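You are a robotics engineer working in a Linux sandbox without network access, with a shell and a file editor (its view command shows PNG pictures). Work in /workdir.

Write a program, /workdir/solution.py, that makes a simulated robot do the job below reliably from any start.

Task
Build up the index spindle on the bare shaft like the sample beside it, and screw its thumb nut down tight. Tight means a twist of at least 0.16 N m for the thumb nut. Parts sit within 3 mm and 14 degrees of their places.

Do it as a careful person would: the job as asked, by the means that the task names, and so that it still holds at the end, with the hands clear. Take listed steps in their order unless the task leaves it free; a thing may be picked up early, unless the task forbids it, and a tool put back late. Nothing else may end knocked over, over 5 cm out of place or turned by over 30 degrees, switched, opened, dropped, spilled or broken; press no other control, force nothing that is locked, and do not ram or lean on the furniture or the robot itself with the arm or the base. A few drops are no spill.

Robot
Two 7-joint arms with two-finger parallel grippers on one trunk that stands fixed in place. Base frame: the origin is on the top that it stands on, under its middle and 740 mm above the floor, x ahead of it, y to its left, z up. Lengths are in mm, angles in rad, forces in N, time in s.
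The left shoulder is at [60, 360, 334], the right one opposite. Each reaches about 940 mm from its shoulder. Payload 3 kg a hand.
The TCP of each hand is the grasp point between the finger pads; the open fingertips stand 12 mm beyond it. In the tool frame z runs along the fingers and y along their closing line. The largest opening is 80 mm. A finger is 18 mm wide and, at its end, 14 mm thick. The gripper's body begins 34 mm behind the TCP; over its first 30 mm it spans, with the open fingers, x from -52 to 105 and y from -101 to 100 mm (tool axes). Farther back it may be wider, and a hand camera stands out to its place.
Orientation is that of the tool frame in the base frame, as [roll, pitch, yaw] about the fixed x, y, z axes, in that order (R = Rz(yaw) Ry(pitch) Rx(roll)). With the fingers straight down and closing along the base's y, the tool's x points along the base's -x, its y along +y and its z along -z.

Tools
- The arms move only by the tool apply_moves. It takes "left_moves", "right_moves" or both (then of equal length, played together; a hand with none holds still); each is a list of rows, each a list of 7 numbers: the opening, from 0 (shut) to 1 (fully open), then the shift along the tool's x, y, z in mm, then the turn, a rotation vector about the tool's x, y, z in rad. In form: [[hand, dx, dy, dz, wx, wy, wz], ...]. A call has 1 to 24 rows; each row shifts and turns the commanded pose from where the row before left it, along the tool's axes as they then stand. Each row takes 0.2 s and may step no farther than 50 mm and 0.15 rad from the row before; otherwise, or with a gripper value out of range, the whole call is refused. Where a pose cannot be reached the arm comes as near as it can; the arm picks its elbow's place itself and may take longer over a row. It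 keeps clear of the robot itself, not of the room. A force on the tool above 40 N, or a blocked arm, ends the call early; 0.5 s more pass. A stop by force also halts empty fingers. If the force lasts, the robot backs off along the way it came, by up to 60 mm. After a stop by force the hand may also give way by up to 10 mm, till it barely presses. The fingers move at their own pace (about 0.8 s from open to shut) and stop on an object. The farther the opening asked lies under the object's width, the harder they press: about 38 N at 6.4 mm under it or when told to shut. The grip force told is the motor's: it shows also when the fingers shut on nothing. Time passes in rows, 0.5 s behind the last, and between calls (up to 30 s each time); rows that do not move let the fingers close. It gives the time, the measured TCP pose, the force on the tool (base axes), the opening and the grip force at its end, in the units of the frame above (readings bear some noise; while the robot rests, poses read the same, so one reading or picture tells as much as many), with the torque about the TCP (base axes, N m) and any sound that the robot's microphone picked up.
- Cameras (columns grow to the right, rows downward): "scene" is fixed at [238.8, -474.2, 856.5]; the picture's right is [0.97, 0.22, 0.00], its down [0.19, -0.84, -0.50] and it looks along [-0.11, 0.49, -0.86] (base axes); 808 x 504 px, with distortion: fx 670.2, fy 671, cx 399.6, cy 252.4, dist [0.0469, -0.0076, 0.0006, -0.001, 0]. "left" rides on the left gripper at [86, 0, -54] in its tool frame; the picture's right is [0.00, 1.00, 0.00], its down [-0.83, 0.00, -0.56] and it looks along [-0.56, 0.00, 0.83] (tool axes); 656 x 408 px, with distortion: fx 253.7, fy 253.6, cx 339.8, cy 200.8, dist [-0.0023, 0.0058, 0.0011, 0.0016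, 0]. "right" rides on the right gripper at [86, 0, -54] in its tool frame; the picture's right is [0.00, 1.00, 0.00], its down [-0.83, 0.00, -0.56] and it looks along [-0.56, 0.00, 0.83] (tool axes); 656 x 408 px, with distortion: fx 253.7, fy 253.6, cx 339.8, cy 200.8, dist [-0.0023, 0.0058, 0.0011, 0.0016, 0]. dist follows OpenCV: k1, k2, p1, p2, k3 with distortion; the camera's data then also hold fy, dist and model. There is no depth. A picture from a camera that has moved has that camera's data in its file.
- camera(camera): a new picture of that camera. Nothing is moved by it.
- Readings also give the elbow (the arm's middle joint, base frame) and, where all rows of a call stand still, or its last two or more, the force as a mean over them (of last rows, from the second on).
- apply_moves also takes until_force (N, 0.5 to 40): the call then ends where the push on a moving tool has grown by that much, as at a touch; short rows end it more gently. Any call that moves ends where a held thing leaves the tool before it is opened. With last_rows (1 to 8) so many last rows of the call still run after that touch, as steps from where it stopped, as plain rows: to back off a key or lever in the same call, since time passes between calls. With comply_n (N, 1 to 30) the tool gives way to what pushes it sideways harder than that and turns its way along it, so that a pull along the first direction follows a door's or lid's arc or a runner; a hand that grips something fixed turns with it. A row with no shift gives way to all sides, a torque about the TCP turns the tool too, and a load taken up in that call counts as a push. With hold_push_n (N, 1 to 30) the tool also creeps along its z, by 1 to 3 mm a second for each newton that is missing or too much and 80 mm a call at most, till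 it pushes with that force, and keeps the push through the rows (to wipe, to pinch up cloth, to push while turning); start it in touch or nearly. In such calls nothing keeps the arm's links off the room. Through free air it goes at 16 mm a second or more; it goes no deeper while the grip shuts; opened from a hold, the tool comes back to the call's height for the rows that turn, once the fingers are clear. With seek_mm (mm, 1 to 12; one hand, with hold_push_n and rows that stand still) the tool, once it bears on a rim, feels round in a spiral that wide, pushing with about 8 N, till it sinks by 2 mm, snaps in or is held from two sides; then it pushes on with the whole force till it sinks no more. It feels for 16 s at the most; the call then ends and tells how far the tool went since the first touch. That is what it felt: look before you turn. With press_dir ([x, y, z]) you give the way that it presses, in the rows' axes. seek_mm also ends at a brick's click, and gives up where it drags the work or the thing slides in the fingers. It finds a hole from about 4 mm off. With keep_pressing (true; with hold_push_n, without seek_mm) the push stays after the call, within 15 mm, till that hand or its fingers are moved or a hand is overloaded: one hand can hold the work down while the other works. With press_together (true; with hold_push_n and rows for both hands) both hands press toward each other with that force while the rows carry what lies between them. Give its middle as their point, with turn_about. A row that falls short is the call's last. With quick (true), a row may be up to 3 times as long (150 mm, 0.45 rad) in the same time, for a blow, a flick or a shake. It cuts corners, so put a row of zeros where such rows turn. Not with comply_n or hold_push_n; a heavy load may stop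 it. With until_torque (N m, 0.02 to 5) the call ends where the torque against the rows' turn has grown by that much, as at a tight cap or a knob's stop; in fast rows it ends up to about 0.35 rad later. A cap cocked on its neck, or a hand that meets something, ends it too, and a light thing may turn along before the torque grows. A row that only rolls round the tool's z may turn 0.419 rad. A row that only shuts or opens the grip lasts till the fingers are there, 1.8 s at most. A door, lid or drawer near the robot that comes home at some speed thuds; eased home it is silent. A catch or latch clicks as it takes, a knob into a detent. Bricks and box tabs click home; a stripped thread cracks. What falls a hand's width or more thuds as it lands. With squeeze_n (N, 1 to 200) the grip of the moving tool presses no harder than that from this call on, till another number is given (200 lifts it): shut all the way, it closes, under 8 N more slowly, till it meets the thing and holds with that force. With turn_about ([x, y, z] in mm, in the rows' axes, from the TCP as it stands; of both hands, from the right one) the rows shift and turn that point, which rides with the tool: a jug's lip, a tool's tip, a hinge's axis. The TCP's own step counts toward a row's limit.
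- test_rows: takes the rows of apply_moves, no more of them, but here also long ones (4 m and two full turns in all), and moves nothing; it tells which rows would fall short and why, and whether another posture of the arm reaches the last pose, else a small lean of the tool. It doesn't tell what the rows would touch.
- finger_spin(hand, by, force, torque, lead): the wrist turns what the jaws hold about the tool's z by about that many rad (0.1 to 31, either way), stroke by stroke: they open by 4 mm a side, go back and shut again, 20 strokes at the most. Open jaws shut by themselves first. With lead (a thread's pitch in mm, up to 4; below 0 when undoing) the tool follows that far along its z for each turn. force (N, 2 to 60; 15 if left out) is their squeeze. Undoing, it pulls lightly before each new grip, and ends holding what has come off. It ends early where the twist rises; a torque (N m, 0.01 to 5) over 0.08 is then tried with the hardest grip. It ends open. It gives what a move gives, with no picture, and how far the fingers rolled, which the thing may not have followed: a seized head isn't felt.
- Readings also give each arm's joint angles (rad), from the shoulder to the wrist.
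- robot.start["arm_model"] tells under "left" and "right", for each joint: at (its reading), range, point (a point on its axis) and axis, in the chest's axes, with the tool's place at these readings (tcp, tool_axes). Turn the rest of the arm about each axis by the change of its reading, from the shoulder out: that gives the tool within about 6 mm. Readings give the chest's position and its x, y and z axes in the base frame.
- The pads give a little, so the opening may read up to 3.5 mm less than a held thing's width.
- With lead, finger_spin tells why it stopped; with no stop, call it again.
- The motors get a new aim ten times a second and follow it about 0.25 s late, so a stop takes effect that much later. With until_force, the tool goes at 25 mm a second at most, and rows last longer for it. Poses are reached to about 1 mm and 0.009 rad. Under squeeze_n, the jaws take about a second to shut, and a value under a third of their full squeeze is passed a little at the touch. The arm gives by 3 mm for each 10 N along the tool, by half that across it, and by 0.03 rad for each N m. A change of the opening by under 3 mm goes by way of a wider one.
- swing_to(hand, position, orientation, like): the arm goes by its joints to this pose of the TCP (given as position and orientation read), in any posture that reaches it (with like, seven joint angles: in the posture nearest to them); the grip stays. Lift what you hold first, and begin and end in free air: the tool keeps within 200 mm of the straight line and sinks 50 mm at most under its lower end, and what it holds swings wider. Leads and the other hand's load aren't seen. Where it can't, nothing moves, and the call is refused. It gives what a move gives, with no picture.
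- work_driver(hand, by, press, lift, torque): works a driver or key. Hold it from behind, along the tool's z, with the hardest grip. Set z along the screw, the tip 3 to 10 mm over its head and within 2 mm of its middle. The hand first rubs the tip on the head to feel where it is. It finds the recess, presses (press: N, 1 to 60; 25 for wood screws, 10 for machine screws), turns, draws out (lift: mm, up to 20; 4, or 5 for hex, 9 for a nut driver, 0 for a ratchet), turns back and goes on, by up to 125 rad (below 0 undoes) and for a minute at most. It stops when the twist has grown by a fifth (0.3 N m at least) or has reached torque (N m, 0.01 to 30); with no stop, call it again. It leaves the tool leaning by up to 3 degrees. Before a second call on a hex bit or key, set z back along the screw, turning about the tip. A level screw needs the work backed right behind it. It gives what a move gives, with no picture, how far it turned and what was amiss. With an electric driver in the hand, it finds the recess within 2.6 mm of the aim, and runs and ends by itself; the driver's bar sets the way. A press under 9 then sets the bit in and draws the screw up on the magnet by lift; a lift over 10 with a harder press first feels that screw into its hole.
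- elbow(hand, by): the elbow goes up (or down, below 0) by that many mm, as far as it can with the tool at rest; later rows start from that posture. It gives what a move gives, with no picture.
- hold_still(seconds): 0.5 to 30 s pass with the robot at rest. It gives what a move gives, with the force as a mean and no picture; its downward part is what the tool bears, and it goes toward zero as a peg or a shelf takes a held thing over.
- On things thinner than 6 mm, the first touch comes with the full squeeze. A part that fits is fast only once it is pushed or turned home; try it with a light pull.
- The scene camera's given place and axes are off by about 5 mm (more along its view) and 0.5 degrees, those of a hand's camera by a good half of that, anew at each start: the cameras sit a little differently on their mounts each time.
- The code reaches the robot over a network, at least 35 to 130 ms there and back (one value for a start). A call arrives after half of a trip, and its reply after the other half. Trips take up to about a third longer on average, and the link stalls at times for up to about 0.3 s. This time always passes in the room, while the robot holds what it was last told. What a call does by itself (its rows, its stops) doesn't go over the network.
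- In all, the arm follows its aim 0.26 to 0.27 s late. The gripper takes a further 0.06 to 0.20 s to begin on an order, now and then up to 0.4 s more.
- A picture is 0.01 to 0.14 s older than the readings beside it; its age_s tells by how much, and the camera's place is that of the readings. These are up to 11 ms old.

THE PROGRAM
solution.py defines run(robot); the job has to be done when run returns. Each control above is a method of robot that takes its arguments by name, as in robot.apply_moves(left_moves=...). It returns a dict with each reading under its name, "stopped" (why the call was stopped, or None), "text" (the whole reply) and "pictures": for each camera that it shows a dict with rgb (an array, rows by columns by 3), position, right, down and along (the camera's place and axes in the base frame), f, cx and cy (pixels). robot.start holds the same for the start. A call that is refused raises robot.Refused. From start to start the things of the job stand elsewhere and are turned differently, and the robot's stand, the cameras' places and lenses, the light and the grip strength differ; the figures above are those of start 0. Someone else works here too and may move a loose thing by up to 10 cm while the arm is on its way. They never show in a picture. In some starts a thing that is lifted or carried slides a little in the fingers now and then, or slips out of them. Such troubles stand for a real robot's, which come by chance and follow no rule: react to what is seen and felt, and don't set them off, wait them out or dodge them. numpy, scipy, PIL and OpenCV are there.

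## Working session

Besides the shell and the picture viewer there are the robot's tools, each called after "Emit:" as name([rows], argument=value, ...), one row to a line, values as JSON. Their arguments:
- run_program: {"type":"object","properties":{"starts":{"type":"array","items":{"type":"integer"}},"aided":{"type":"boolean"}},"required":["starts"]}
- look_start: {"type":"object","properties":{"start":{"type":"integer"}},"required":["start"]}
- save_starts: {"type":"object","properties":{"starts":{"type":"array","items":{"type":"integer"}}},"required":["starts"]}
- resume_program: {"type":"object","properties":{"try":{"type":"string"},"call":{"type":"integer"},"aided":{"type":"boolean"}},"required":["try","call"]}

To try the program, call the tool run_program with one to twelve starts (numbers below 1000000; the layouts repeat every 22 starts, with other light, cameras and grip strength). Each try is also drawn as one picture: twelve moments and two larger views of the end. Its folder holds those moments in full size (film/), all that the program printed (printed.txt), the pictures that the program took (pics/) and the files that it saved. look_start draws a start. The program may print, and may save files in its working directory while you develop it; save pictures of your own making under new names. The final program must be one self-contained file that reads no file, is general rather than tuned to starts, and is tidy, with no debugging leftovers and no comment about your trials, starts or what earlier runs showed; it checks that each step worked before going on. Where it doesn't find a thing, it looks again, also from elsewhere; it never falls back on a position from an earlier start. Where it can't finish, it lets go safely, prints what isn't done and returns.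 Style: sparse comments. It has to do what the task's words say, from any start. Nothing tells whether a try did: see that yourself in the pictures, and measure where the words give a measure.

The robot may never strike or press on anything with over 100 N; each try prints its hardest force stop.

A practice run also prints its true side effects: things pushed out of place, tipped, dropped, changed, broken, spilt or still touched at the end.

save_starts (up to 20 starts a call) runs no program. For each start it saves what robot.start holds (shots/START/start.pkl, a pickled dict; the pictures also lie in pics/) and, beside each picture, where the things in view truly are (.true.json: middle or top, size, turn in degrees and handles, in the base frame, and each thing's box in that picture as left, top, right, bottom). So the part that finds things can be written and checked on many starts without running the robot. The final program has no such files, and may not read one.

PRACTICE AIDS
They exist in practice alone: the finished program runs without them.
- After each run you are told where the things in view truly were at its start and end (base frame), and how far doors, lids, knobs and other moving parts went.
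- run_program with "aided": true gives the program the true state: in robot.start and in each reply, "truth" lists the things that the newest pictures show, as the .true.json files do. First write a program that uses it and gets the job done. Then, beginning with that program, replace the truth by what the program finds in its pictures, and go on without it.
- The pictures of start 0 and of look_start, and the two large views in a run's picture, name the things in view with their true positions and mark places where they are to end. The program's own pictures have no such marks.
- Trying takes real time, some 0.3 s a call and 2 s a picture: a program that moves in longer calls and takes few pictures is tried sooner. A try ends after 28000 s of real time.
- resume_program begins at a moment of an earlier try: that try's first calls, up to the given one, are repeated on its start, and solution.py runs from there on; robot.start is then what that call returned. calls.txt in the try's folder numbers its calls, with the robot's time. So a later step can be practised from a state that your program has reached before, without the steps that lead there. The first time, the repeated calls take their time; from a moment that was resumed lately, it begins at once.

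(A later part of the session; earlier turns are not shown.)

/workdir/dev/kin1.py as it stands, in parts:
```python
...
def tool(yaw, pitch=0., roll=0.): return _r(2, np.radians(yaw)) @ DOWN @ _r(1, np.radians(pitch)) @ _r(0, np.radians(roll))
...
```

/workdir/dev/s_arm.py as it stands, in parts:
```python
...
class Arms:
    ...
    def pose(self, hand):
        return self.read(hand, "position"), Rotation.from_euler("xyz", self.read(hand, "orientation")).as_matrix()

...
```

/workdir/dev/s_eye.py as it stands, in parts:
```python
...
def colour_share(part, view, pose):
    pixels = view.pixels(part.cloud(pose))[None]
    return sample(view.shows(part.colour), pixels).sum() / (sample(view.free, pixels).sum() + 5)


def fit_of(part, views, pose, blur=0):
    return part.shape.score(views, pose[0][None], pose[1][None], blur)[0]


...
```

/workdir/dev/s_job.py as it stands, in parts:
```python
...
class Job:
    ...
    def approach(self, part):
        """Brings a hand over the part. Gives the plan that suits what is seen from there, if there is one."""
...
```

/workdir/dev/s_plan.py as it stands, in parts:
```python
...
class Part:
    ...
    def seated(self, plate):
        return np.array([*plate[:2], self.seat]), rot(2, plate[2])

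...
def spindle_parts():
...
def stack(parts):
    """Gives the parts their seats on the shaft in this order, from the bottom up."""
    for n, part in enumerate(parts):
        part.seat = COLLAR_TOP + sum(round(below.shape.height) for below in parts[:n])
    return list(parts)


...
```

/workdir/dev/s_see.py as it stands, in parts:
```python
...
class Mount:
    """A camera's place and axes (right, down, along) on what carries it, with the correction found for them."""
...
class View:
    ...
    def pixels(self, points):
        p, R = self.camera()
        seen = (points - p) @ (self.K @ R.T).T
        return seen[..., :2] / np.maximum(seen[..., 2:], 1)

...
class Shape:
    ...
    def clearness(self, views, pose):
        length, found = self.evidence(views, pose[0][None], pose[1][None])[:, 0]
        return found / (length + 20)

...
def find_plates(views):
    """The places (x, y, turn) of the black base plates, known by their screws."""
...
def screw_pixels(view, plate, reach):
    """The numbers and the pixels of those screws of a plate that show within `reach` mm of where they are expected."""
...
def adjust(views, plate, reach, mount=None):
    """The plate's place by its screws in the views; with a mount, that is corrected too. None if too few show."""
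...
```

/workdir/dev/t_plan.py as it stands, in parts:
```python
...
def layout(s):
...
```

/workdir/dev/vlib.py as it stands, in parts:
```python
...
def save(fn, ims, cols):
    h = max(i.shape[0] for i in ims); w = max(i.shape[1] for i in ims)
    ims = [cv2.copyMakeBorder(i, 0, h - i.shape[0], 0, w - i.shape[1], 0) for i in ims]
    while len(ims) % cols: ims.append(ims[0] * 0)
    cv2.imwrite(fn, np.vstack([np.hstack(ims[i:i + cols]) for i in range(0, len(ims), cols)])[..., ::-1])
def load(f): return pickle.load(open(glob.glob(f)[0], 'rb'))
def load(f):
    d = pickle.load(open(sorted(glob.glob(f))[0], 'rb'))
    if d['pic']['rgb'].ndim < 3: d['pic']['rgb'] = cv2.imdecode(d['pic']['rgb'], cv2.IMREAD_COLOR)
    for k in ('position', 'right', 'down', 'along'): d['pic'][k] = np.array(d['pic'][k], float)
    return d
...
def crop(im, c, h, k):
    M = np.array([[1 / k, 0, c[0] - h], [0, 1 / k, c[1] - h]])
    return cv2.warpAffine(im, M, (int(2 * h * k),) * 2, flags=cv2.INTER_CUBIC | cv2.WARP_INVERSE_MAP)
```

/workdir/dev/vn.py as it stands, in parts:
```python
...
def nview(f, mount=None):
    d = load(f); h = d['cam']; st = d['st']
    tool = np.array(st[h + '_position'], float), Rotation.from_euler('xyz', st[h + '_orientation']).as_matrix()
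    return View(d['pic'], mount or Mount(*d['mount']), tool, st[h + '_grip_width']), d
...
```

```bash
cd /workdir/dev; cat vn.py vlib.py ed.py t_plan.py t_tight.py; ls ../runs | tail -30; ls ../shots | head -50
```

```text
# helpers for the new pickles (runs >= 019)
import sys, time
from vlib import *
for f_ in ('s_kin', 's_see', 's_plan', 's_arm', 's_eye'): exec(open(f_ + '.py').read())
def nview(f, mount=None):
    d = load(f); h = d['cam']; st = d['st']
    tool = np.array(st[h + '_position'], float), Rotation.from_euler('xyz', st[h + '_orientation']).as_matrix()
    return View(d['pic'], mount or Mount(*d['mount']), tool, st[h + '_grip_width']), d
def overlay(v, shape, pose, size=300, half=None, text=''):
    at, R = pose; px, _, vis = (x[0] for x in shape.outline(v, at[None], R[None])); vis = vis > 0; c = (px.max(0) + px.min(0)) / 2; h = half or .7 * np.ptp(px, axis=0).max(); k = size / 2 / h
    im = crop(np.clip(v.rgb * (.6 + .4 * v.free[..., None]) * 1.3, 0, 255).astype(np.uint8), c, h, k)[:size, :size].copy()
    for p in px[vis]: cv2.circle(im, tuple(np.round((p - c + h) * k * 16).astype(int).tolist()), 14, (255, 0, 255), -1, cv2.LINE_AA, 4)
    cv2.putText(im, text, (3, 14), 0, .45, (255, 255, 0), 1)
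    return im
PARTS = {p.name.split()[-1]: p for p in stack(spindle_parts())}
def nbench(d):
    b = Bench(d['wall']); b.spindle, b.sample = d['spindle'], d['sample']
    for p in b.parts: p.pose, p.fitted = d['parts'][p.name]
    return b
import numpy as np, cv2, pickle, glob
np.set_printoptions(suppress=True, precision=2, linewidth=200)
def project(c, P):
    d = np.asarray(P, float) - c['position']
    z = d @ c['along']; x = d @ c['right'] / z; y = d @ c['down'] / z
    k1, k2, p1, p2, k3 = c['dist']; r2 = x * x + y * y
    s = 1 + r2 * (k1 + r2 * (k2 + r2 * k3))
    return np.stack([c['f'] * (x * s + 2 * p1 * x * y + p2 * (r2 + 2 * x * x)) + c['cx'], c['fy'] * (y * s + p1 * (r2 + 2 * y * y) + 2 * p2 * x * y) + c['cy']], -1)
def plane(c, o, u, v, hu, hv, res):
    a = np.arange(-hu, hu + 1e-6, res); b = np.arange(-hv, hv + 1e-6, res)
    P = np.asarray(o, float) + a[None, :, None] * np.asarray(u, float) + b[:, None, None] * np.asarray(v, float)
    m = project(c, P).astype(np.float32)
    return cv2.remap(c['rgb'], m[..., 0], m[..., 1], cv2.INTER_CUBIC)
def top(c, o, h, res): return plane(c, o, [1, 0, 0], [0, -1, 0], h, h, res)
def ticks(im, res, step=5):
    im = im.copy(); H, W = im.shape[:2]
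    for k in range(-40, 41):
        x = int(round(W // 2 + k * step / res)); y = int(round(H // 2 + k * step / res))
        for j in range(-40, 41):
            yy = int(round(H // 2 + j * step / res))
            if 0 <= x < W and 0 <= yy < H: cv2.circle(im, (x, yy), 1, (255, 0, 255) if (k and j) else (0, 255, 255), -1)
    return im
def save(fn, ims, cols):
    h = max(i.shape[0] for i in ims); w = max(i.shape[1] for i in ims)
    ims = [cv2.copyMakeBorder(i, 0, h - i.shape[0], 0, w - i.shape[1], 0) for i in ims]
    while len(ims) % cols: ims.append(ims[0] * 0)
    cv2.imwrite(fn, np.vstack([np.hstack(ims[i:i + cols]) for i in range(0, len(ims), cols)])[..., ::-1])
def load(f): return pickle.load(open(glob.glob(f)[0], 'rb'))
def load(f):
    d = pickle.load(open(sorted(glob.glob(f))[0], 'rb'))
    if d['pic']['rgb'].ndim < 3: d['pic']['rgb'] = cv2.imdecode(d['pic']['rgb'], cv2.IMREAD_COLOR)
    for k in ('position', 'right', 'down', 'along'): d['pic'][k] = np.array(d['pic'][k], float)
    return d
def grid(im, res, step=20):
    im = im.copy(); H, W = im.shape[:2]
    for k in range(-20, 21):
        x = int(round(W // 2 + k * step / res)); y = int(round(H // 2 + k * step / res)); o = im.copy(); c = (255, 0, 255) if k else (0, 255, 255)
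        cv2.line(o, (x, 0), (x, H), c, 1); cv2.line(o, (0, y), (W, y), c, 1); im = cv2.addWeighted(o, .35, im, .65, 0)
    return im
RUNS = ['013_start1', '013_start2'] + ['018_start%d' % s for s in (3, 5, 6, 18, 20, 21)]
HEIGHT = dict(pulley=20, disc=14, spacer=14, flag=14, nut=14)
def true(d, name):
    t = d['T'][name]; c = np.array(t['centre'], float); a = np.radians(t['yaw'] - 90)
    if name == 'flag': c[:2] += 8 * np.array([np.cos(a), np.sin(a)])
    c[2] -= HEIGHT[name] / 2
    return c, a
def crop(im, c, h, k):
    M = np.array([[1 / k, 0, c[0] - h], [0, 1 / k, c[1] - h]])
    return cv2.warpAffine(im, M, (int(2 * h * k),) * 2, flags=cv2.INTER_CUBIC | cv2.WARP_INVERSE_MAP)
def sub(f, *pairs):
    s = open(f).read()
    for a, b in pairs:
        assert s.count(a) == 1, (f, a, s.count(a))
        s = s.replace(a, b)
    open(f, 'w').write(s)
def between(f, a, b, new):
    s = open(f).read(); i = s.index(a); j = s.index(b, i) if b else len(s); open(f, 'w').write(s[:i] + new + s[j:])
import sys, time, json, pickle, glob
for f in ('s_kin', 's_see', 's_plan'): exec(open(f + '.py').read())
np.set_printoptions(suppress=True, precision=2, linewidth=200)
def layout(s):
    T = {}
    for f in glob.glob(f'../shots/{s}/**/*.true.json', recursive=True):
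        j = json.load(open(f))
        for t in (j if isinstance(j, list) else j['things']): T[t['name'].split()[-1]] = t
    b = Bench(448.); by = T['base']['centre'][1] if 'base' in T else None
    if by is None or len(T) < 6: return None
    b.spindle = np.array([155, by, np.pi]); b.sample = np.array([255, by + 260, np.pi])
    for p in b.parts:
        t = T[p.name.split()[-1]]; c = np.array(t['centre'], float); a = np.radians(t['yaw'] - 90); c[2] = 0
        if p.name == 'flag': c[:2] += 8 * np.array([np.cos(a), np.sin(a)])
        p.pose = c, rot(2, a)
    return b
def show(p, plan, t):
    return '%s %s %s m%.0f p%.2f%s %.0fs' % (p.name[:4], p.pose[0][:2].round(), plan.hand[0], plan.merit, np.arcsin(plan.grasp.axes[2, 0]), '' if plan.direct else ' ST', time.time() - t) if plan else '%s %s NONE' % (p.name, p.pose[0][:2])
if __name__ == '__main__':
  for s in map(int, sys.argv[1:]):
    b = layout(s) or layout(s + 22)
    if b is None: print(s, 'incomplete'); continue
    J = {h: PARK.copy() for h in HANDS}; out = []
    for p in b.parts:
        for k in range(3):
            t = time.time(); plan = b.plan(p, J); out.append(show(p, plan, t))
            if plan is None: break
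            J = {h: PARK.copy() for h in HANDS}; J[plan.hand] = plan.joints
            if plan.direct: break
            p.pose = compose(plan.down, plan.grasp.held(p)); p.set_downs += 1
        p.pose = np.array([*b.spindle[:2], p.seat]), rot(2, np.pi)
    print(s, ' | '.join(out), flush=True)
from vn import *
def terms(b, part, hand, grasp):
    sp = b.space(hand, grasp.opening, part); out = {}
    for pose in trace(grasp.way_out(part), 10):
        c = pose[0] + sp.balls[:, :3] @ pose[1].T
        T = {'wall': sp.wall - c[:, 0], 'pole': to_post(c, *POLE), 'plate': to_box(c, *PLATE), 'floor': c[:, 2] + 99 * (np.arange(len(c)) >= len(HAND_BODY))}
        T.update({str(np.round(p[:4]).astype(int)): to_post(c, *p) for p in FEET + sp.things})
        for k, v in T.items():
            d = v - sp.balls[:, 3]
            if d.min() < out.get(k, (9,))[0]: out[k] = (round(float(d.min()), 1), sp.balls[d.argmin()].round().tolist())
    return out
f = sorted(glob.glob(f'../runs/024_start{sys.argv[1]}/p*find.pkl'))[-1]; d = load(f); b = nbench(d); p = b.parts[2]
p.pose = (true(d, 'spacer')[0], np.eye(3)); print(p.name, p.pose[0], b.spindle, b.sample, b.wall)
for stackon in (True, False):
    if not stackon:
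        for q in b.parts[:2]: q.pose = None
    draws = b.rng.uniform([-np.pi, -0.7, -5, 0, 0], [np.pi, 1.2, 5, 4, 2], (12000, 5)); G = [Grasp.upright(p, tool_axes(*x[:2]), *x[2:]) for x in draws]
    sp = b.space('right', G[0].opening, p); room = np.concatenate([sp.hand_room(*map(np.array, zip(*[g.way_out(p)[0] for g in G[k:k + 500]]))) for k in range(0, len(G), 500)])
    seen = []
    for k in np.argsort(-room)[:400]:
        if room[k] < -2 or sum(abs(wrap(draws[k][0] - y)) < .25 and abs(draws[k][1] - pp) < .15 for y, pp in seen) > 0: continue
        seen.append(draws[k][:2]); ms = []
        for h in HANDS:
            s2 = b.space(h, G[k].opening, p); q = plain_postures(h, *G[k].way_out(p)[0]); r = s2.arm_room(q) if len(q) else [-99]; ms.append(round(float(np.max(r))))
        print(stackon, 'room %.1f' % room[k], draws[k], 'arm', ms, terms(b, p, 'right', G[k]))
        if len(seen) > 7: break
007_start0
008_start0
009_start0
010_start2
011_start2
012_start2
013_start1
013_start2
014_start1
015_start1
016_start2
017_start2
018_start18
018_start20
018_start21
018_start3
018_start5
018_start6
019_start1
019_start2
020_start1
021_start1
022_start1
023_start2
024_start18
024_start20
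024_start21
024_start3
024_start5
024_start6
0
1
10
11
12
13
14
15
16
17
18
19
2
20
21
22
23
24
25
26
27
28
29
3
30
31
32
33
34
35
36
37
38
39
4
5
6
7
8
9
```

```bash
cd /workdir/dev; cat v10.py; ls ../runs/024_start6 | head -40; cat ../runs/024_start6/printed.txt | head -40; python t_plan.py 0 2>&1 | tail -3
```

```text
# sample order + shaft flat, offline
from vt import *
exec(open('s_plan.py').read())
from itertools import permutations
parts = stack(spindle_parts()); ims = []
def share(part, view, pose):
    px = view.pixels(part.cloud(pose))[None]
    return sample(view.shows(part.colour), px).sum() / (sample(view.free, px).sum() + 5)
for run in RUNS:
    fs = sorted(glob.glob(f'../runs/{run}/p*survey.pkl')); vs = [view(f)[0] for f in fs]
    cs = [view(f)[0] for f in sorted(glob.glob(f'../runs/{run}/p*calright.pkl'))]
    pl = sorted(find_plates(vs), key=lambda p: p[0]); sp, sa = pl
    sa2 = adjust(vs + cs, sa, 5); sp = adjust(vs + cs, sp, 5); print(run, sa, sa2)
    res = []
    for order in permutations(parts[:4]):
        stack(list(order) + parts[4:])
        e = sum(p.shape.score(vs + cs, *(x[None] for x in p.seated(sa2)), 1)[0] for p in order)
        c = sum(share(p, v, p.seated(sa2)) for p in order for v in vs + cs)
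        res.append((round(float(e)), round(float(c), 2), ''.join(p.name[0] for p in order)))
    print('  edges', sorted(res)[::-1][:4]); print('  colour', sorted(res, key=lambda r: -r[1])[:4])
    stack(parts)
    for p in parts[1:4:2]: ims.append(overlay(vs[-1], p.shape, p.seated(sa2), 300, 45))
    sh = Shape([(18, 0, 16, pi)], 6.0, 4.5)
    ims.append(overlay(cs[0], sh, (np.array([*sp[:2], 81]), rot(2, sp[2])), 300, 45)); ims.append(crop(cs[1].rgb.clip(0, 255).astype(np.uint8), cs[1].pixels(np.array([*sp[:2], 85])), 30, 5))
save('/tmp/a.png', ims[:24], 4)
calls.txt
film
film.png
p000__survey.pkl
p001__survey.pkl
p002__survey.pkl
p003__survey.pkl
p004__survey.pkl
p005__calibrate.pkl
p006__calibrate.pkl
p007__calibrate.pkl
p008__calibrate.pkl
p009_flag_approach.pkl
p010_flag_take.pkl
p011_flag_deliver.pkl
p012_flag_set_down.pkl
p013_flag_approach.pkl
p014_flag_take.pkl
p015_flag_deliver.pkl
p016_flag_inspect.pkl
p017_spacer_calibrate.pkl
p018_spacer_calibrate.pkl
p019_spacer_calibrate.pkl
p020_spacer_calibrate.pkl
p021_spacer_approach.pkl
p022_spacer_find.pkl
p023_spacer_approach.pkl
p024_spacer_take.pkl
p025_spacer_deliver.pkl
p026_spacer_set_down.pkl
p027_spacer_approach.pkl
p028_spacer_take.pkl
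p029_spacer_deliver.pkl
p030_spacer_inspect.pkl
p031_spacer_find.pkl
p032_spacer_approach.pkl
p033_disc_approach.pkl
p034_disc_take.pkl
p035_disc_deliver.pkl
p036_disc_inspect.pkl
37 survey [154.8  99.9] 179.9 [252. 350.] 446.0 fsdpt missing []
221  RULED OUT spacer approach 1323 None
234  FIND spacer 1 views [  4.5 126.3   0. ] t0 y82 err [-0.5  0.3  0. ] y-0 T0
252  TRAVEL FAILED right [-1.51, 0.1, -0.07, 1.75, 0.0, 1.6, -0.0] [-0.16, -1.34, 1.8, 2.1, 1.25, 1.36, -1.12]
252  RULED OUT spacer approach 1317 None
283  TRAVEL FAILED right [-1.51, 0.1, -0.07, 1.75, 0.0, 1.6, -0.0] [-0.27, -1.28, 1.79, 2.17, 1.46, 1.48, 0.06]
283  RULED OUT spacer approach 1317 None
314  TRAVEL FAILED right [-1.51, 0.1, -0.07, 1.75, 0.0, 1.6, -0.0] [-0.18, -1.51, 1.71, 2.08, 1.4, 1.58, -0.84]
314  RULED OUT spacer approach 1317 None
345  TRAVEL FAILED right [-1.51, 0.1, -0.07, 1.75, 0.0, 1.6, -0.0] [-0.23, -1.54, 1.69, 2.11, 1.54, 1.7, -0.25]
345  RULED OUT spacer approach 1317 None
485  HIGH [152.2  98.2  56.1] t7 y180 err [-2.8 -1.8  6.1] y-0 T0
485  FIND spacer 1 views [152.2  98.2  56.1] t7 y180 err [-2.8 -1.8  6.1] y-0 T0
499  RULED OUT spacer take 1341 None
641  TRAVEL FAILED left [0.9, 0.57, 0.63, 2.18, -0.61, 0.57, 1.05] [0.9, 0.6, 0.65, 2.16, -0.67, 0.58, 1.16]
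641  RULED OUT thumb nut approach 1317 None
964  twists True [0.12, 0.22, 0.21, 0.25, 0.19, 0.3, 0.23, 0.29] grip 36.9
968 TIGHT [155.   99.9  97.1] t0 y179 err [-0.  -0.1 -0.9] y-0 T0
The spindle is built and its thumb nut is tight.
0 pull [  57. -216.] l m18 p-0.45 ST 6s | pull [280.  -2.] l m20 p0.00 0s | disc [ 145. -199.] l m20 p0.00 0s | spac [285. 166.] r m18 p0.00 4s | flag [ 99. 205.] r m11 p0.00 1s | thum [199. 137.] r m18 p0.00 1s
```

View /workdir/start0/pics/000_scene.png

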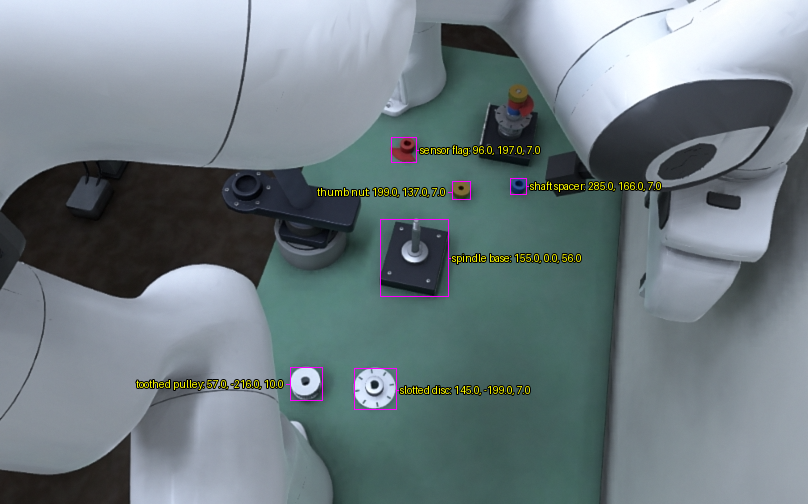

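```bash
cd /workdir/dev; cat > v14.py <<'EOF'
from vn import *
ims=[]
for s in (3,5,6,18,20,21):
    fs = sorted(glob.glob(f'../runs/024_start{s}/p*__*.pkl'))[2:]
    d1 = load(sorted(glob.glob(f'../runs/024_start{s}/p*approach.pkl'))[0])
    dd = load(fs[-1])
    # calibrated mount: from first later right-hand picture
    later = [f for f in sorted(glob.glob(f'../runs/024_start{s}/p*.pkl')) if '__' not in f]
    m = next(load(f)['mount'] for f in later if load(f)['cam']==dd['cam'])
    M = Mount(*m)
    vs = [nview(f, M)[0] for f in fs]
    v0 = [nview(f)[0] for f in fs[:3]]
    t=time.time(); pl = find_plates(vs); print(s, len(vs), 'uncal', [p.round(2) for p in find_plates(v0)], 'cal', [p.round(2) for p in pl], '%.1fs'%(time.time()-t), d1['sample'], [v.tool[0].round() for v in vs])
    true_ = np.array([255, d1['T']['base']['centre'][1]+260, np.pi])
    print('   screws at true', [len(screw_pixels(v, true_, 3)) for v in vs], adjust(vs, true_, 4))
    for v in vs[1:4]:
        ims.append(crop(v.rgb.clip(0,255).astype(np.uint8), v.pixels(np.array([*true_[:2], 50.])), 70, 2))
save('/tmp/a.png', ims, 6)
EOF
OMP_NUM_THREADS=1 python v14.py
```

```text
3 7 uncal [array([156.  , 100.  ,   3.14]), array([256.  , 360.  ,   3.14])] cal [array([154.  , 100.  ,   3.14]), array([254.  , 358.  ,   3.14])] 5.5s [254.41 359.4    3.14] [array([ 215., -168.,  251.]), array([215.,  -3., 251.]), array([212., 186., 251.]), array([156., 100., 150.]), array([156., 100., 260.]), array([156., 100., 150.]), array([156., 100., 260.])]
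   screws at true [0, 2, 3, 2, 3, 3, 0] [254.4  359.4    3.14]Traceback (most recent call last):
  File "/workdir/dev/v14.py", line 9, in <module>
    m = next(load(f)['mount'] for f in later if load(f)['cam']==dd['cam'])
StopIteration
```

View /tmp/a.png

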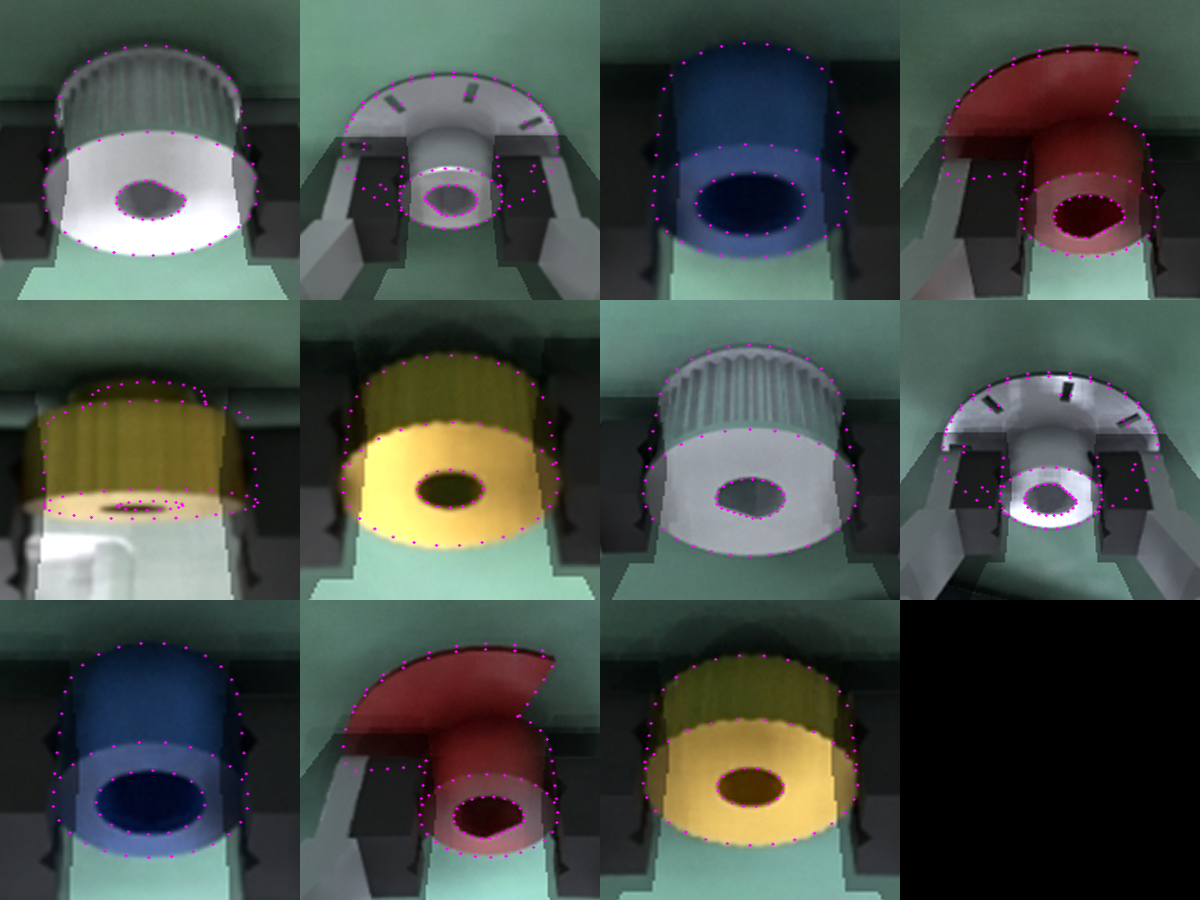

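```bash
cd /workdir/dev; cat > v14.py <<'EOF'
from vn import *
ims=[]
for s in (3,5,6,18,20,21):
    fs = sorted(glob.glob(f'../runs/024_start{s}/p*__*.pkl'))[2:]
    d1 = load(sorted(glob.glob(f'../runs/024_start{s}/p*approach.pkl'))[0])
    dd = load(fs[0]); M = Mount(*dd['mount'])
    vs = [nview(f, M)[0] for f in fs]
    un = find_plates(vs[:3]); adjust(vs, un[0] if un[0][0]<200 else un[1], 9, M)
    t=time.time(); pl = find_plates(vs); print(s, len(vs), 'uncal', [p.round(2).tolist() for p in un], 'cal', [p.round(2).tolist() for p in pl], '%.1fs'%(time.time()-t), d1['sample'], M.error*[1,1,1,1e3,1e3,1e3])
    true_ = np.array([255, d1['T']['base']['centre'][1]+260, np.pi])
    print('   screws at true', [len(screw_pixels(v, true_, 3)) for v in vs], adjust(vs, true_, 4))
    for v in vs[1:4]:
        ims.append(crop(v.rgb.clip(0,255).astype(np.uint8), v.pixels(np.array([*true_[:2], 50.])), 50, 2.5))
save('/tmp/a.png', ims, 6)
EOF
OMP_NUM_THREADS=1 python v14.py
```

```text
3 7 uncal [[156.0, 100.0, 3.14], [256.0, 360.0, 3.14]] cal [[154.0, 100.0, 3.14], [254.0, 358.0, 3.14]] 2.6s [254.41 359.4    3.14] [ 0.87 -0.68  1.49  2.76 -6.02  4.97]
   screws at true [0, 2, 3, 2, 3, 3, 0] [254.4  359.4    3.14]
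5 8 uncal [[154.0, 0.0, 3.14], [254.0, 260.0, 3.14]] cal [[254.0, 260.0, 3.14], [154.0, 0.0, 3.14]] 2.4s [254.67 260.     3.14] [ 1.83  1.92 -2.07  0.38 -6.1  -6.62]
   screws at true [2, 3, 4, 2, 0, 3, 3, 0] [254.67 260.     3.14]
6 7 uncal [[156.0, 98.0, 3.14], [252.0, 350.0, 3.14]] cal [[154.0, 100.0, 3.14], [254.0, 360.0, 3.14]] 2.0s [252.   350.     3.14] [-0.99 -0.89 -8.75 -3.22  4.    2.78]
   screws at true [1, 3, 3, 2, 2, 3, 0] [254.87 359.76   3.14]
18 8 uncal [[154.0, -2.0, 3.14], [254.0, 260.0, 3.14]] cal [[254.0, 260.0, 3.14], [154.0, 0.0, 3.14]] 2.4s [254.7  260.05   3.14] [-0.24 -1.4   3.63 -0.77  5.01  2.96]
   screws at true [1, 3, 4, 2, 1, 3, 2, 0] [254.7  260.06   3.14]
20 7 uncal [[152.0, 102.0, 3.14], [254.0, 366.0, 3.14]] cal [[154.0, 100.0, 3.14], [254.0, 360.0, 3.14]] 2.0s [254.6  359.83   3.15] [-0.16  0.73  6.37 -4.96 -0.18  3.07]
   screws at true [1, 2, 3, 2, 3, 2, 0] [254.61 359.82   3.14]
21 7 uncal [[154.0, 100.0, 3.14], [254.0, 360.0, 3.14]] cal [[154.0, 100.0, 3.14], [254.0, 360.0, 3.14]] 1.8s [254.75 359.61   3.14] [ 1.07  1.35 -1.26 -1.79 -2.74 -4.38]
   screws at true [1, 2, 3, 2, 3, 3, 0] [254.75 359.61   3.14]
```

View /tmp/a.png

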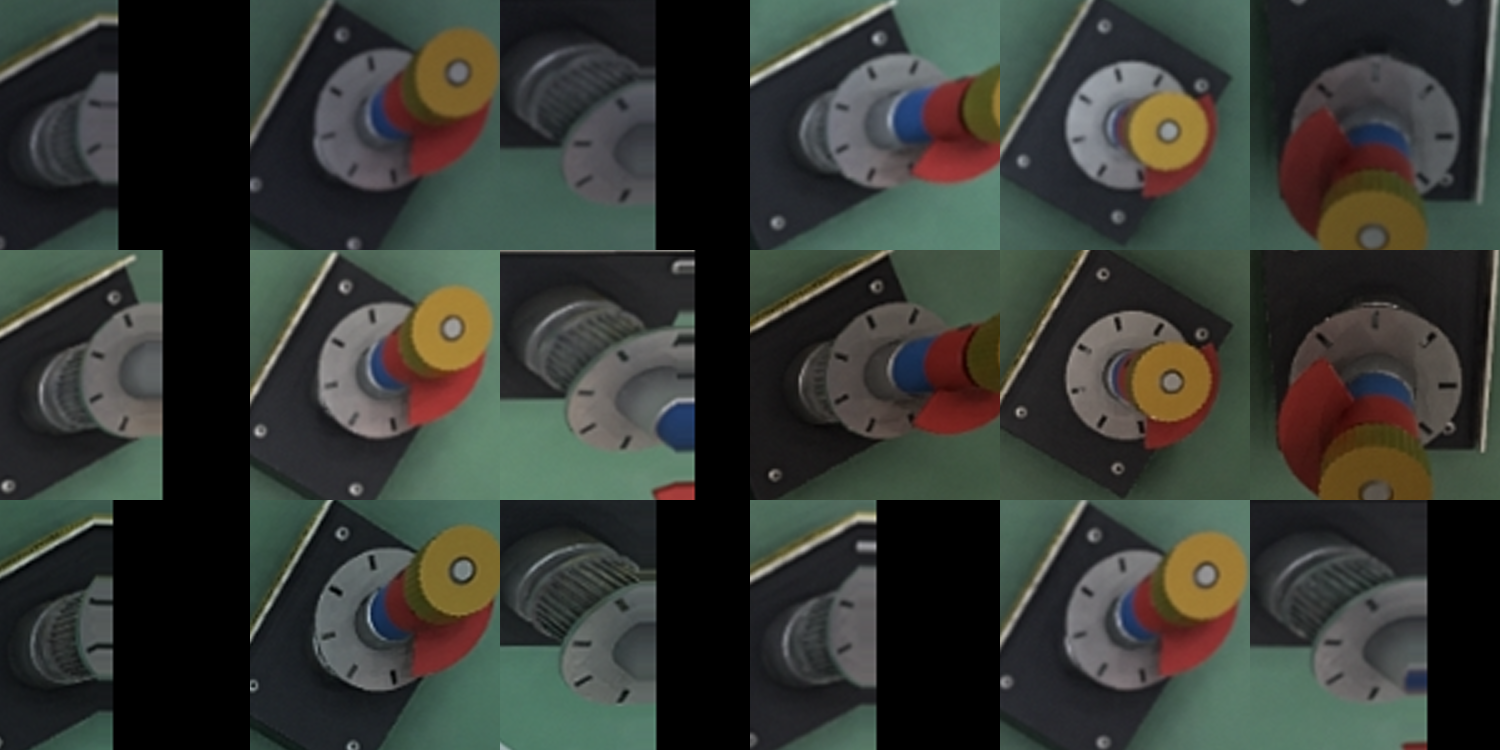

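```bash
cd /workdir/dev; cat > v15.py <<'EOF'
from vn import *
for s in (3,5,6,18,20,21):
    fs = sorted(glob.glob(f'../runs/024_start{s}/p*__*.pkl'))[2:]
    dd = load(fs[0]); M = Mount(*dd['mount'])
    vs = [nview(f, M)[0] for f in fs]
    un = find_plates(vs[:3]); sp=adjust(vs, un[0] if un[0][0]<200 else un[1], 9, M); e1=M.error.copy()
    n1=sum(len(screw_pixels(v, sp, 3)) for v in vs); sp2=adjust(vs, sp, 3, M); print(s, sp, sp2, n1, (M.error-e1)*[1,1,1,1e3,1e3,1e3])
    pl = max(find_plates(vs), key=lambda p:p[0]); sa = adjust(vs, pl, 4)
    parts = spindle_parts()
    for off in ((0,0,0),(3,10,0),(0,-4,0)):
        res=[]
        for order in permutations(parts[:4]):
            poses=[(p,p.seated(sa+off)) for p in stack(order)]
            e=sum(fit_of(p,vs,q,1) for p,q in poses); c=sum(colour_share(p,v,q) for p,q in poses for v in vs)
            res.append((round(float(e+50*c)), round(float(e)), round(float(c),1), ''.join(p.name[0] for p in order), [round(float(p.shape.clearness(vs,q)),2) for p,q in poses]))
        print('  ',off, sorted(res)[::-1][:3])
EOF
OMP_NUM_THREADS=1 python v15.py
```

```text
3 [154.74  99.85   3.14] [154.74  99.85   3.14] 28 [-0.   -0.    0.02 -0.    0.   -0.03]
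   (0, 0, 0) [(793, 486, 6.1, 'pdsf', [0.13, 0.55, 0.34, 0.51]), (615, 321, 5.9, 'pdfs', [0.13, 0.55, 0.2, 0.35]), (164, -50, 4.3, 'psdf', [0.13, 0.31, 0.12, 0.51])]
   (3, 10, 0) [(-27, -243, 4.3, 'sdfp', [0.13, 0.17, 0.16, 0.11]), (-34, -242, 4.2, 'sdpf', [0.13, 0.17, 0.11, 0.14]), (-87, -279, 3.8, 'fdsp', [0.08, 0.17, 0.29, 0.11])]
   (0, -4, 0) [(219, -91, 6.2, 'pdsf', [0.2, 0.17, 0.18, 0.24]), (102, -183, 5.7, 'pdfs', [0.2, 0.17, 0.12, 0.17]), (88, -142, 4.6, 'psdf', [0.2, 0.18, 0.12, 0.24])]
5 [154.77  -0.01   3.14] [154.77  -0.01   3.14] 25 [-0.01  0.   -0.   -0.01  0.01 -0.03]
   (0, 0, 0) [(1043, 653, 7.8, 'pdsf', [0.08, 0.56, 0.3, 0.51]), (712, 349, 7.3, 'pdfs', [0.08, 0.56, 0.19, 0.32]), (240, -82, 6.4, 'psdf', [0.08, 0.27, 0.16, 0.51])]
   (3, 10, 0) [(-183, -463, 5.6, 'sdfp', [0.13, 0.15, 0.21, 0.12]), (-270, -496, 4.5, 'fdsp', [0.15, 0.15, 0.19, 0.12]), (-289, -536, 4.9, 'dsfp', [0.09, 0.17, 0.21, 0.12])]
   (0, -4, 0) [(88, -313, 8.0, 'pdsf', [0.15, 0.16, 0.15, 0.22]), (0, -348, 7.0, 'psdf', [0.15, 0.16, 0.15, 0.22]), (-56, -417, 7.2, 'pdfs', [0.15, 0.16, 0.15, 0.17])]
6 [154.81  99.9    3.14] [154.82  99.9    3.14] 28 [-0.01  0.01 -0.03  0.01  0.03  0.02]
   (0, 0, 0) [(995, 633, 7.2, 'pdsf', [0.13, 0.65, 0.4, 0.56]), (771, 436, 6.7, 'pdfs', [0.13, 0.65, 0.23, 0.35]), (239, -48, 5.7, 'psdf', [0.13, 0.4, 0.15, 0.56])]
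   (3, 10, 0) [(-23, -264, 4.8, 'sdpf', [0.15, 0.17, 0.11, 0.17]), (-38, -263, 4.5, 'sdfp', [0.15, 0.17, 0.17, 0.12]), (-76, -363, 5.7, 'dpfs', [0.16, 0.09, 0.15, 0.18])]
   (0, -4, 0) [(290, -72, 7.2, 'pdsf', [0.19, 0.21, 0.18, 0.25]), (150, -177, 6.5, 'pdfs', [0.19, 0.21, 0.11, 0.19]), (91, -221, 6.2, 'psdf', [0.19, 0.18, 0.1, 0.25])]
18 [154.96  -0.06   3.14] [154.96  -0.05   3.14] 26 [0.   0.01 0.02 0.07 0.03 0.  ]
   (0, 0, 0) [(961, 645, 6.3, 'pdsf', [0.08, 0.6, 0.34, 0.52]), (616, 321, 5.9, 'pdfs', [0.08, 0.6, 0.23, 0.27]), (279, 40, 4.8, 'sdpf', [0.15, 0.25, 0.04, 0.52])]
   (3, 10, 0) [(-290, -547, 5.1, 'dsfp', [0.1, 0.11, 0.2, 0.12]), (-362, -564, 4.1, 'sdfp', [0.09, 0.1, 0.2, 0.12]), (-364, -613, 5.0, 'dpfs', [0.1, 0.08, 0.18, 0.12])]
   (0, -4, 0) [(41, -310, 7.0, 'pdsf', [0.12, 0.17, 0.16, 0.21]), (-66, -389, 6.5, 'psdf', [0.12, 0.17, 0.12, 0.21]), (-122, -432, 6.2, 'pdfs', [0.12, 0.17, 0.14, 0.16])]
20 [154.75  99.95   3.14] [154.76  99.95   3.14] 28 [-0.01 -0.01  0.03 -0.02  0.03 -0.01]
   (0, 0, 0) [(876, 520, 7.1, 'pdsf', [0.15, 0.62, 0.39, 0.59]), (680, 341, 6.8, 'pdfs', [0.15, 0.62, 0.23, 0.35]), (295, 25, 5.4, 'psdf', [0.15, 0.41, 0.15, 0.59])]
   (3, 10, 0) [(-23, -222, 4.0, 'dspf', [0.19, 0.25, 0.11, 0.15]), (-30, -235, 4.1, 'dsfp', [0.19, 0.25, 0.15, 0.09]), (-35, -229, 3.9, 'sdpf', [0.17, 0.17, 0.11, 0.15])]
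   (0, -4, 0) [(233, -110, 6.9, 'pdsf', [0.18, 0.16, 0.2, 0.24]), (133, -146, 5.6, 'psdf', [0.18, 0.18, 0.12, 0.24]), (113, -203, 6.3, 'pdfs', [0.18, 0.16, 0.14, 0.18])]
21 [154.75 100.02   3.14] [154.75 100.02   3.14] 28 [-0.01  0.02  0.01  0.07  0.05  0.  ]
   (0, 0, 0) [(861, 548, 6.3, 'pdsf', [0.12, 0.62, 0.33, 0.54]), (677, 376, 6.0, 'pdfs', [0.12, 0.62, 0.21, 0.35]), (182, -29, 4.2, 'psdf', [0.12, 0.36, 0.15, 0.54])]
   (3, 10, 0) [(3, -245, 4.9, 'sdpf', [0.17, 0.17, 0.11, 0.15]), (-19, -243, 4.5, 'sdfp', [0.17, 0.17, 0.17, 0.12]), (-83, -281, 3.9, 'fdsp', [0.11, 0.17, 0.3, 0.12])]
   (0, -4, 0) [(229, -81, 6.2, 'pdsf', [0.19, 0.19, 0.21, 0.24]), (108, -175, 5.7, 'pdfs', [0.19, 0.19, 0.14, 0.18]), (82, -153, 4.7, 'psdf', [0.19, 0.19, 0.12, 0.24])]
```

```bash
cd /workdir/runs; for s in 3 5 6 18 20 21; do echo "== $s: swings $(grep -c swing_to 024_start$s/calls.txt)"; grep -h REFUSED 024_start$s/trace.txt | cut -c1-220 | head -8; done; grep -B3 -A3 REFUSED 024_start6/trace.txt | cut -c1-200 | head -40; head -5 024_start6/calls.txt | cut -c1-300
```

```text
== 3: swings 76
== 5: swings 39
== 6: swings 106
621.5 REFUSED swing_to it found no way there; nothing moved
637.3 REFUSED swing_to it found no way there; nothing moved
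638.3 REFUSED swing_to it found no way there; nothing moved
639.1 REFUSED swing_to it found no way there; nothing moved
640.0 REFUSED swing_to it found no way there; nothing moved
== 18: swings 127
119.4 REFUSED swing_to it found no way there; nothing moved
121.5 REFUSED swing_to it found no way there; nothing moved
123.4 REFUSED swing_to it found no way there; nothing moved
124.8 REFUSED swing_to it found no way there; nothing moved
125.7 REFUSED swing_to it found no way there; nothing moved
127.1 REFUSED swing_to it found no way there; nothing moved
128.0 REFUSED swing_to it found no way there; nothing moved
407.4 REFUSED swing_to it found no way there; nothing moved
== 20: swings 65
337.1 REFUSED swing_to it found no way there; nothing moved
== 21: swings 79
448.0 REFUSED swing_to it found no way there; nothing moved
449.1 REFUSED swing_to it found no way there; nothing moved
449.1 REFUSED swing_to it found no way there; nothing moved
449.1 REFUSED swing_to it found no way there; nothing moved
450.2 REFUSED swing_to it found no way there; nothing moved
581.6   on shaft pulley True [154.6 100.2  76.8] t0 y-14 err [-0.4  0.2 -0.2] y166 T0 0.81
581.6 FITTED pulley [154.6 100.2  76.8] t0 y-14 err [-0.4  0.2 -0.2] y166 T0
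581.6 plan thumb nut [  54.1 -191.5    0. ] t0 y-77 err [0.1 0.5 0. ] y-0 T0 left m20 p0.00 stage 3s
621.5 REFUSED swing_to it found no way there; nothing moved
637.3 REFUSED swing_to it found no way there; nothing moved
638.3 REFUSED swing_to it found no way there; nothing moved
639.1 REFUSED swing_to it found no way there; nothing moved
640.0 REFUSED swing_to it found no way there; nothing moved
640.8 plan thumb nut [  54.1 -191.5    0. ] t0 y-77 err [0.1 0.5 0. ] y-0 T0 left m19 p0.00 stage 2s
647.4 look 41 approach left [  54.4 -191.4   65.3]
647.4    rec thumb nut 1.00 [  53.9 -191.5    0. ] t0 y32 err [-0.1  0.5  0. ] y0 T0
1 1.1 s hold_still
2 1.1 s camera
3 2.2 s hold_still
4 2.3 s camera
5 5.2 s swing_to
```

```bash
cd /workdir/runs; grep -h " moved\|FIND" 02*/printed.txt 019*/printed.txt | cut -c1-150 | head -40; cd ../dev; cat > lay.py <<'EOF'
from t_plan import *
for s in range(22):
    b = layout(s) or layout(s + 22)
    print(s, None if b is None else (int(b.spindle[1]), [tuple(p.pose[0][:2].round().astype(int).tolist()) for p in b.parts]))
EOF
python lay.py
```

```text
157  FIND pulley 1 views [ 244.4 -265.1    0. ] t0 y-149 err [-0.6 -0.1  0. ] y4 T0
229  FIND disc 1 views [ 280.4 -204.1   -0. ] t0 y-3 err [ 0.4 -0.1 -0. ] y0 T0
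491  FIND flag 1 views [146.8 112.   -0. ] t0 y12 err [-0.   0.5 -0. ] y1 T0
682  FIND thumb nut 1 views [256.   -1.6   0. ] t0 y25 err [0.  0.4 0. ] y0 T0
303  FIND spacer 1 views [67.6 66.7  0. ] t0 y-55 err [-0.4 -0.3  0. ] y0 T0
59  moved pulley [292.1  64.8   0. ] [331.3  18.4   0. ] t0 y50 err [-0.7 -0.6  0. ] y1 T0
132  FIND disc 1 views [189.5 -24.6  -0. ] t0 y43 err [-0.5  0.4 -0. ] y-0 T0
322  FIND spacer 1 views [179.2 221.1   0. ] t0 y-6 err [0.2 0.1 0. ] y-0 T0
208  FIND spacer 1 views [162. 256.   0.] t0 y-88 err [-0.  1.  0.] y-0 T0
234  FIND spacer 1 views [  4.5 126.3   0. ] t0 y82 err [-0.5  0.3  0. ] y-0 T0
485  FIND spacer 1 views [152.2  98.2  56.1] t7 y180 err [-2.8 -1.8  6.1] y-0 T0
118  FIND pulley 1 views [190.9 -61.3   0. ] t0 y-37 err [-0.1  0.7  0. ] y3 T0
0 (0, [(57, -216), (145, -199), (285, 166), (99, 205), (199, 137)])
1 (0, [(235, 69), (347, -16), (187, -174), (152, 211), (130, -229)])
2 (50, [(221, -146), (269, 90), (144, 191), (193, 181), (290, -41)])
3 (100, [(221, -138), (178, -212), (174, 244), (45, 153), (313, 43)])
4 (100, [(162, 201), (157, -146), (119, -11), (261, 127), (320, -44)])
5 (0, [(310, -59), (112, -129), (162, 255), (4, 186), (30, -165)])
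6 (100, [(128, -78), (261, 2), (15, 212), (70, 216), (54, -192)])
7 (0, [(241, -227), (298, 21), (227, 143), (54, 160), (136, 115)])
8 (0, [(94, -120), (73, -214), (124, 149), (271, 21), (190, -197)])
9 (0, [(128, 197), (104, -209), (245, 150), (258, 39), (302, -20)])
10 (100, [(179, -30), (41, -167), (341, 83), (74, 202), (297, 23)])
11 (0, [(199, -199), (312, 61), (295, -28), (153, 207), (253, -221)])
12 (0, [(257, -207), (85, -165), (285, 70), (107, 134), (250, 17)])
13 (0, [(58, -102), (201, -258), (177, -93), (182, 131), (275, 60)])
14 (50, [(36, 140), (283, -147), (55, 204), (223, 182), (193, -103)])
15 (100, [(248, -106), (202, -258), (-2, 205), (165, 203), (283, 14)])
16 (0, [(180, -204), (342, -143), (231, 89), (205, 164), (96, -143)])
17 (100, [(57, -124), (251, -34), (87, 197), (180, 201), (228, -213)])
18 None
19 (100, [(22, 126), (112, -46), (258, 17), (201, -41), (69, -213)])
20 (100, [(120, -210), (179, -86), (68, 67), (241, 3), (158, 218)])
21 (100, [(292, 65), (191, -25), (56, 228), (302, 201), (114, -182)])
```

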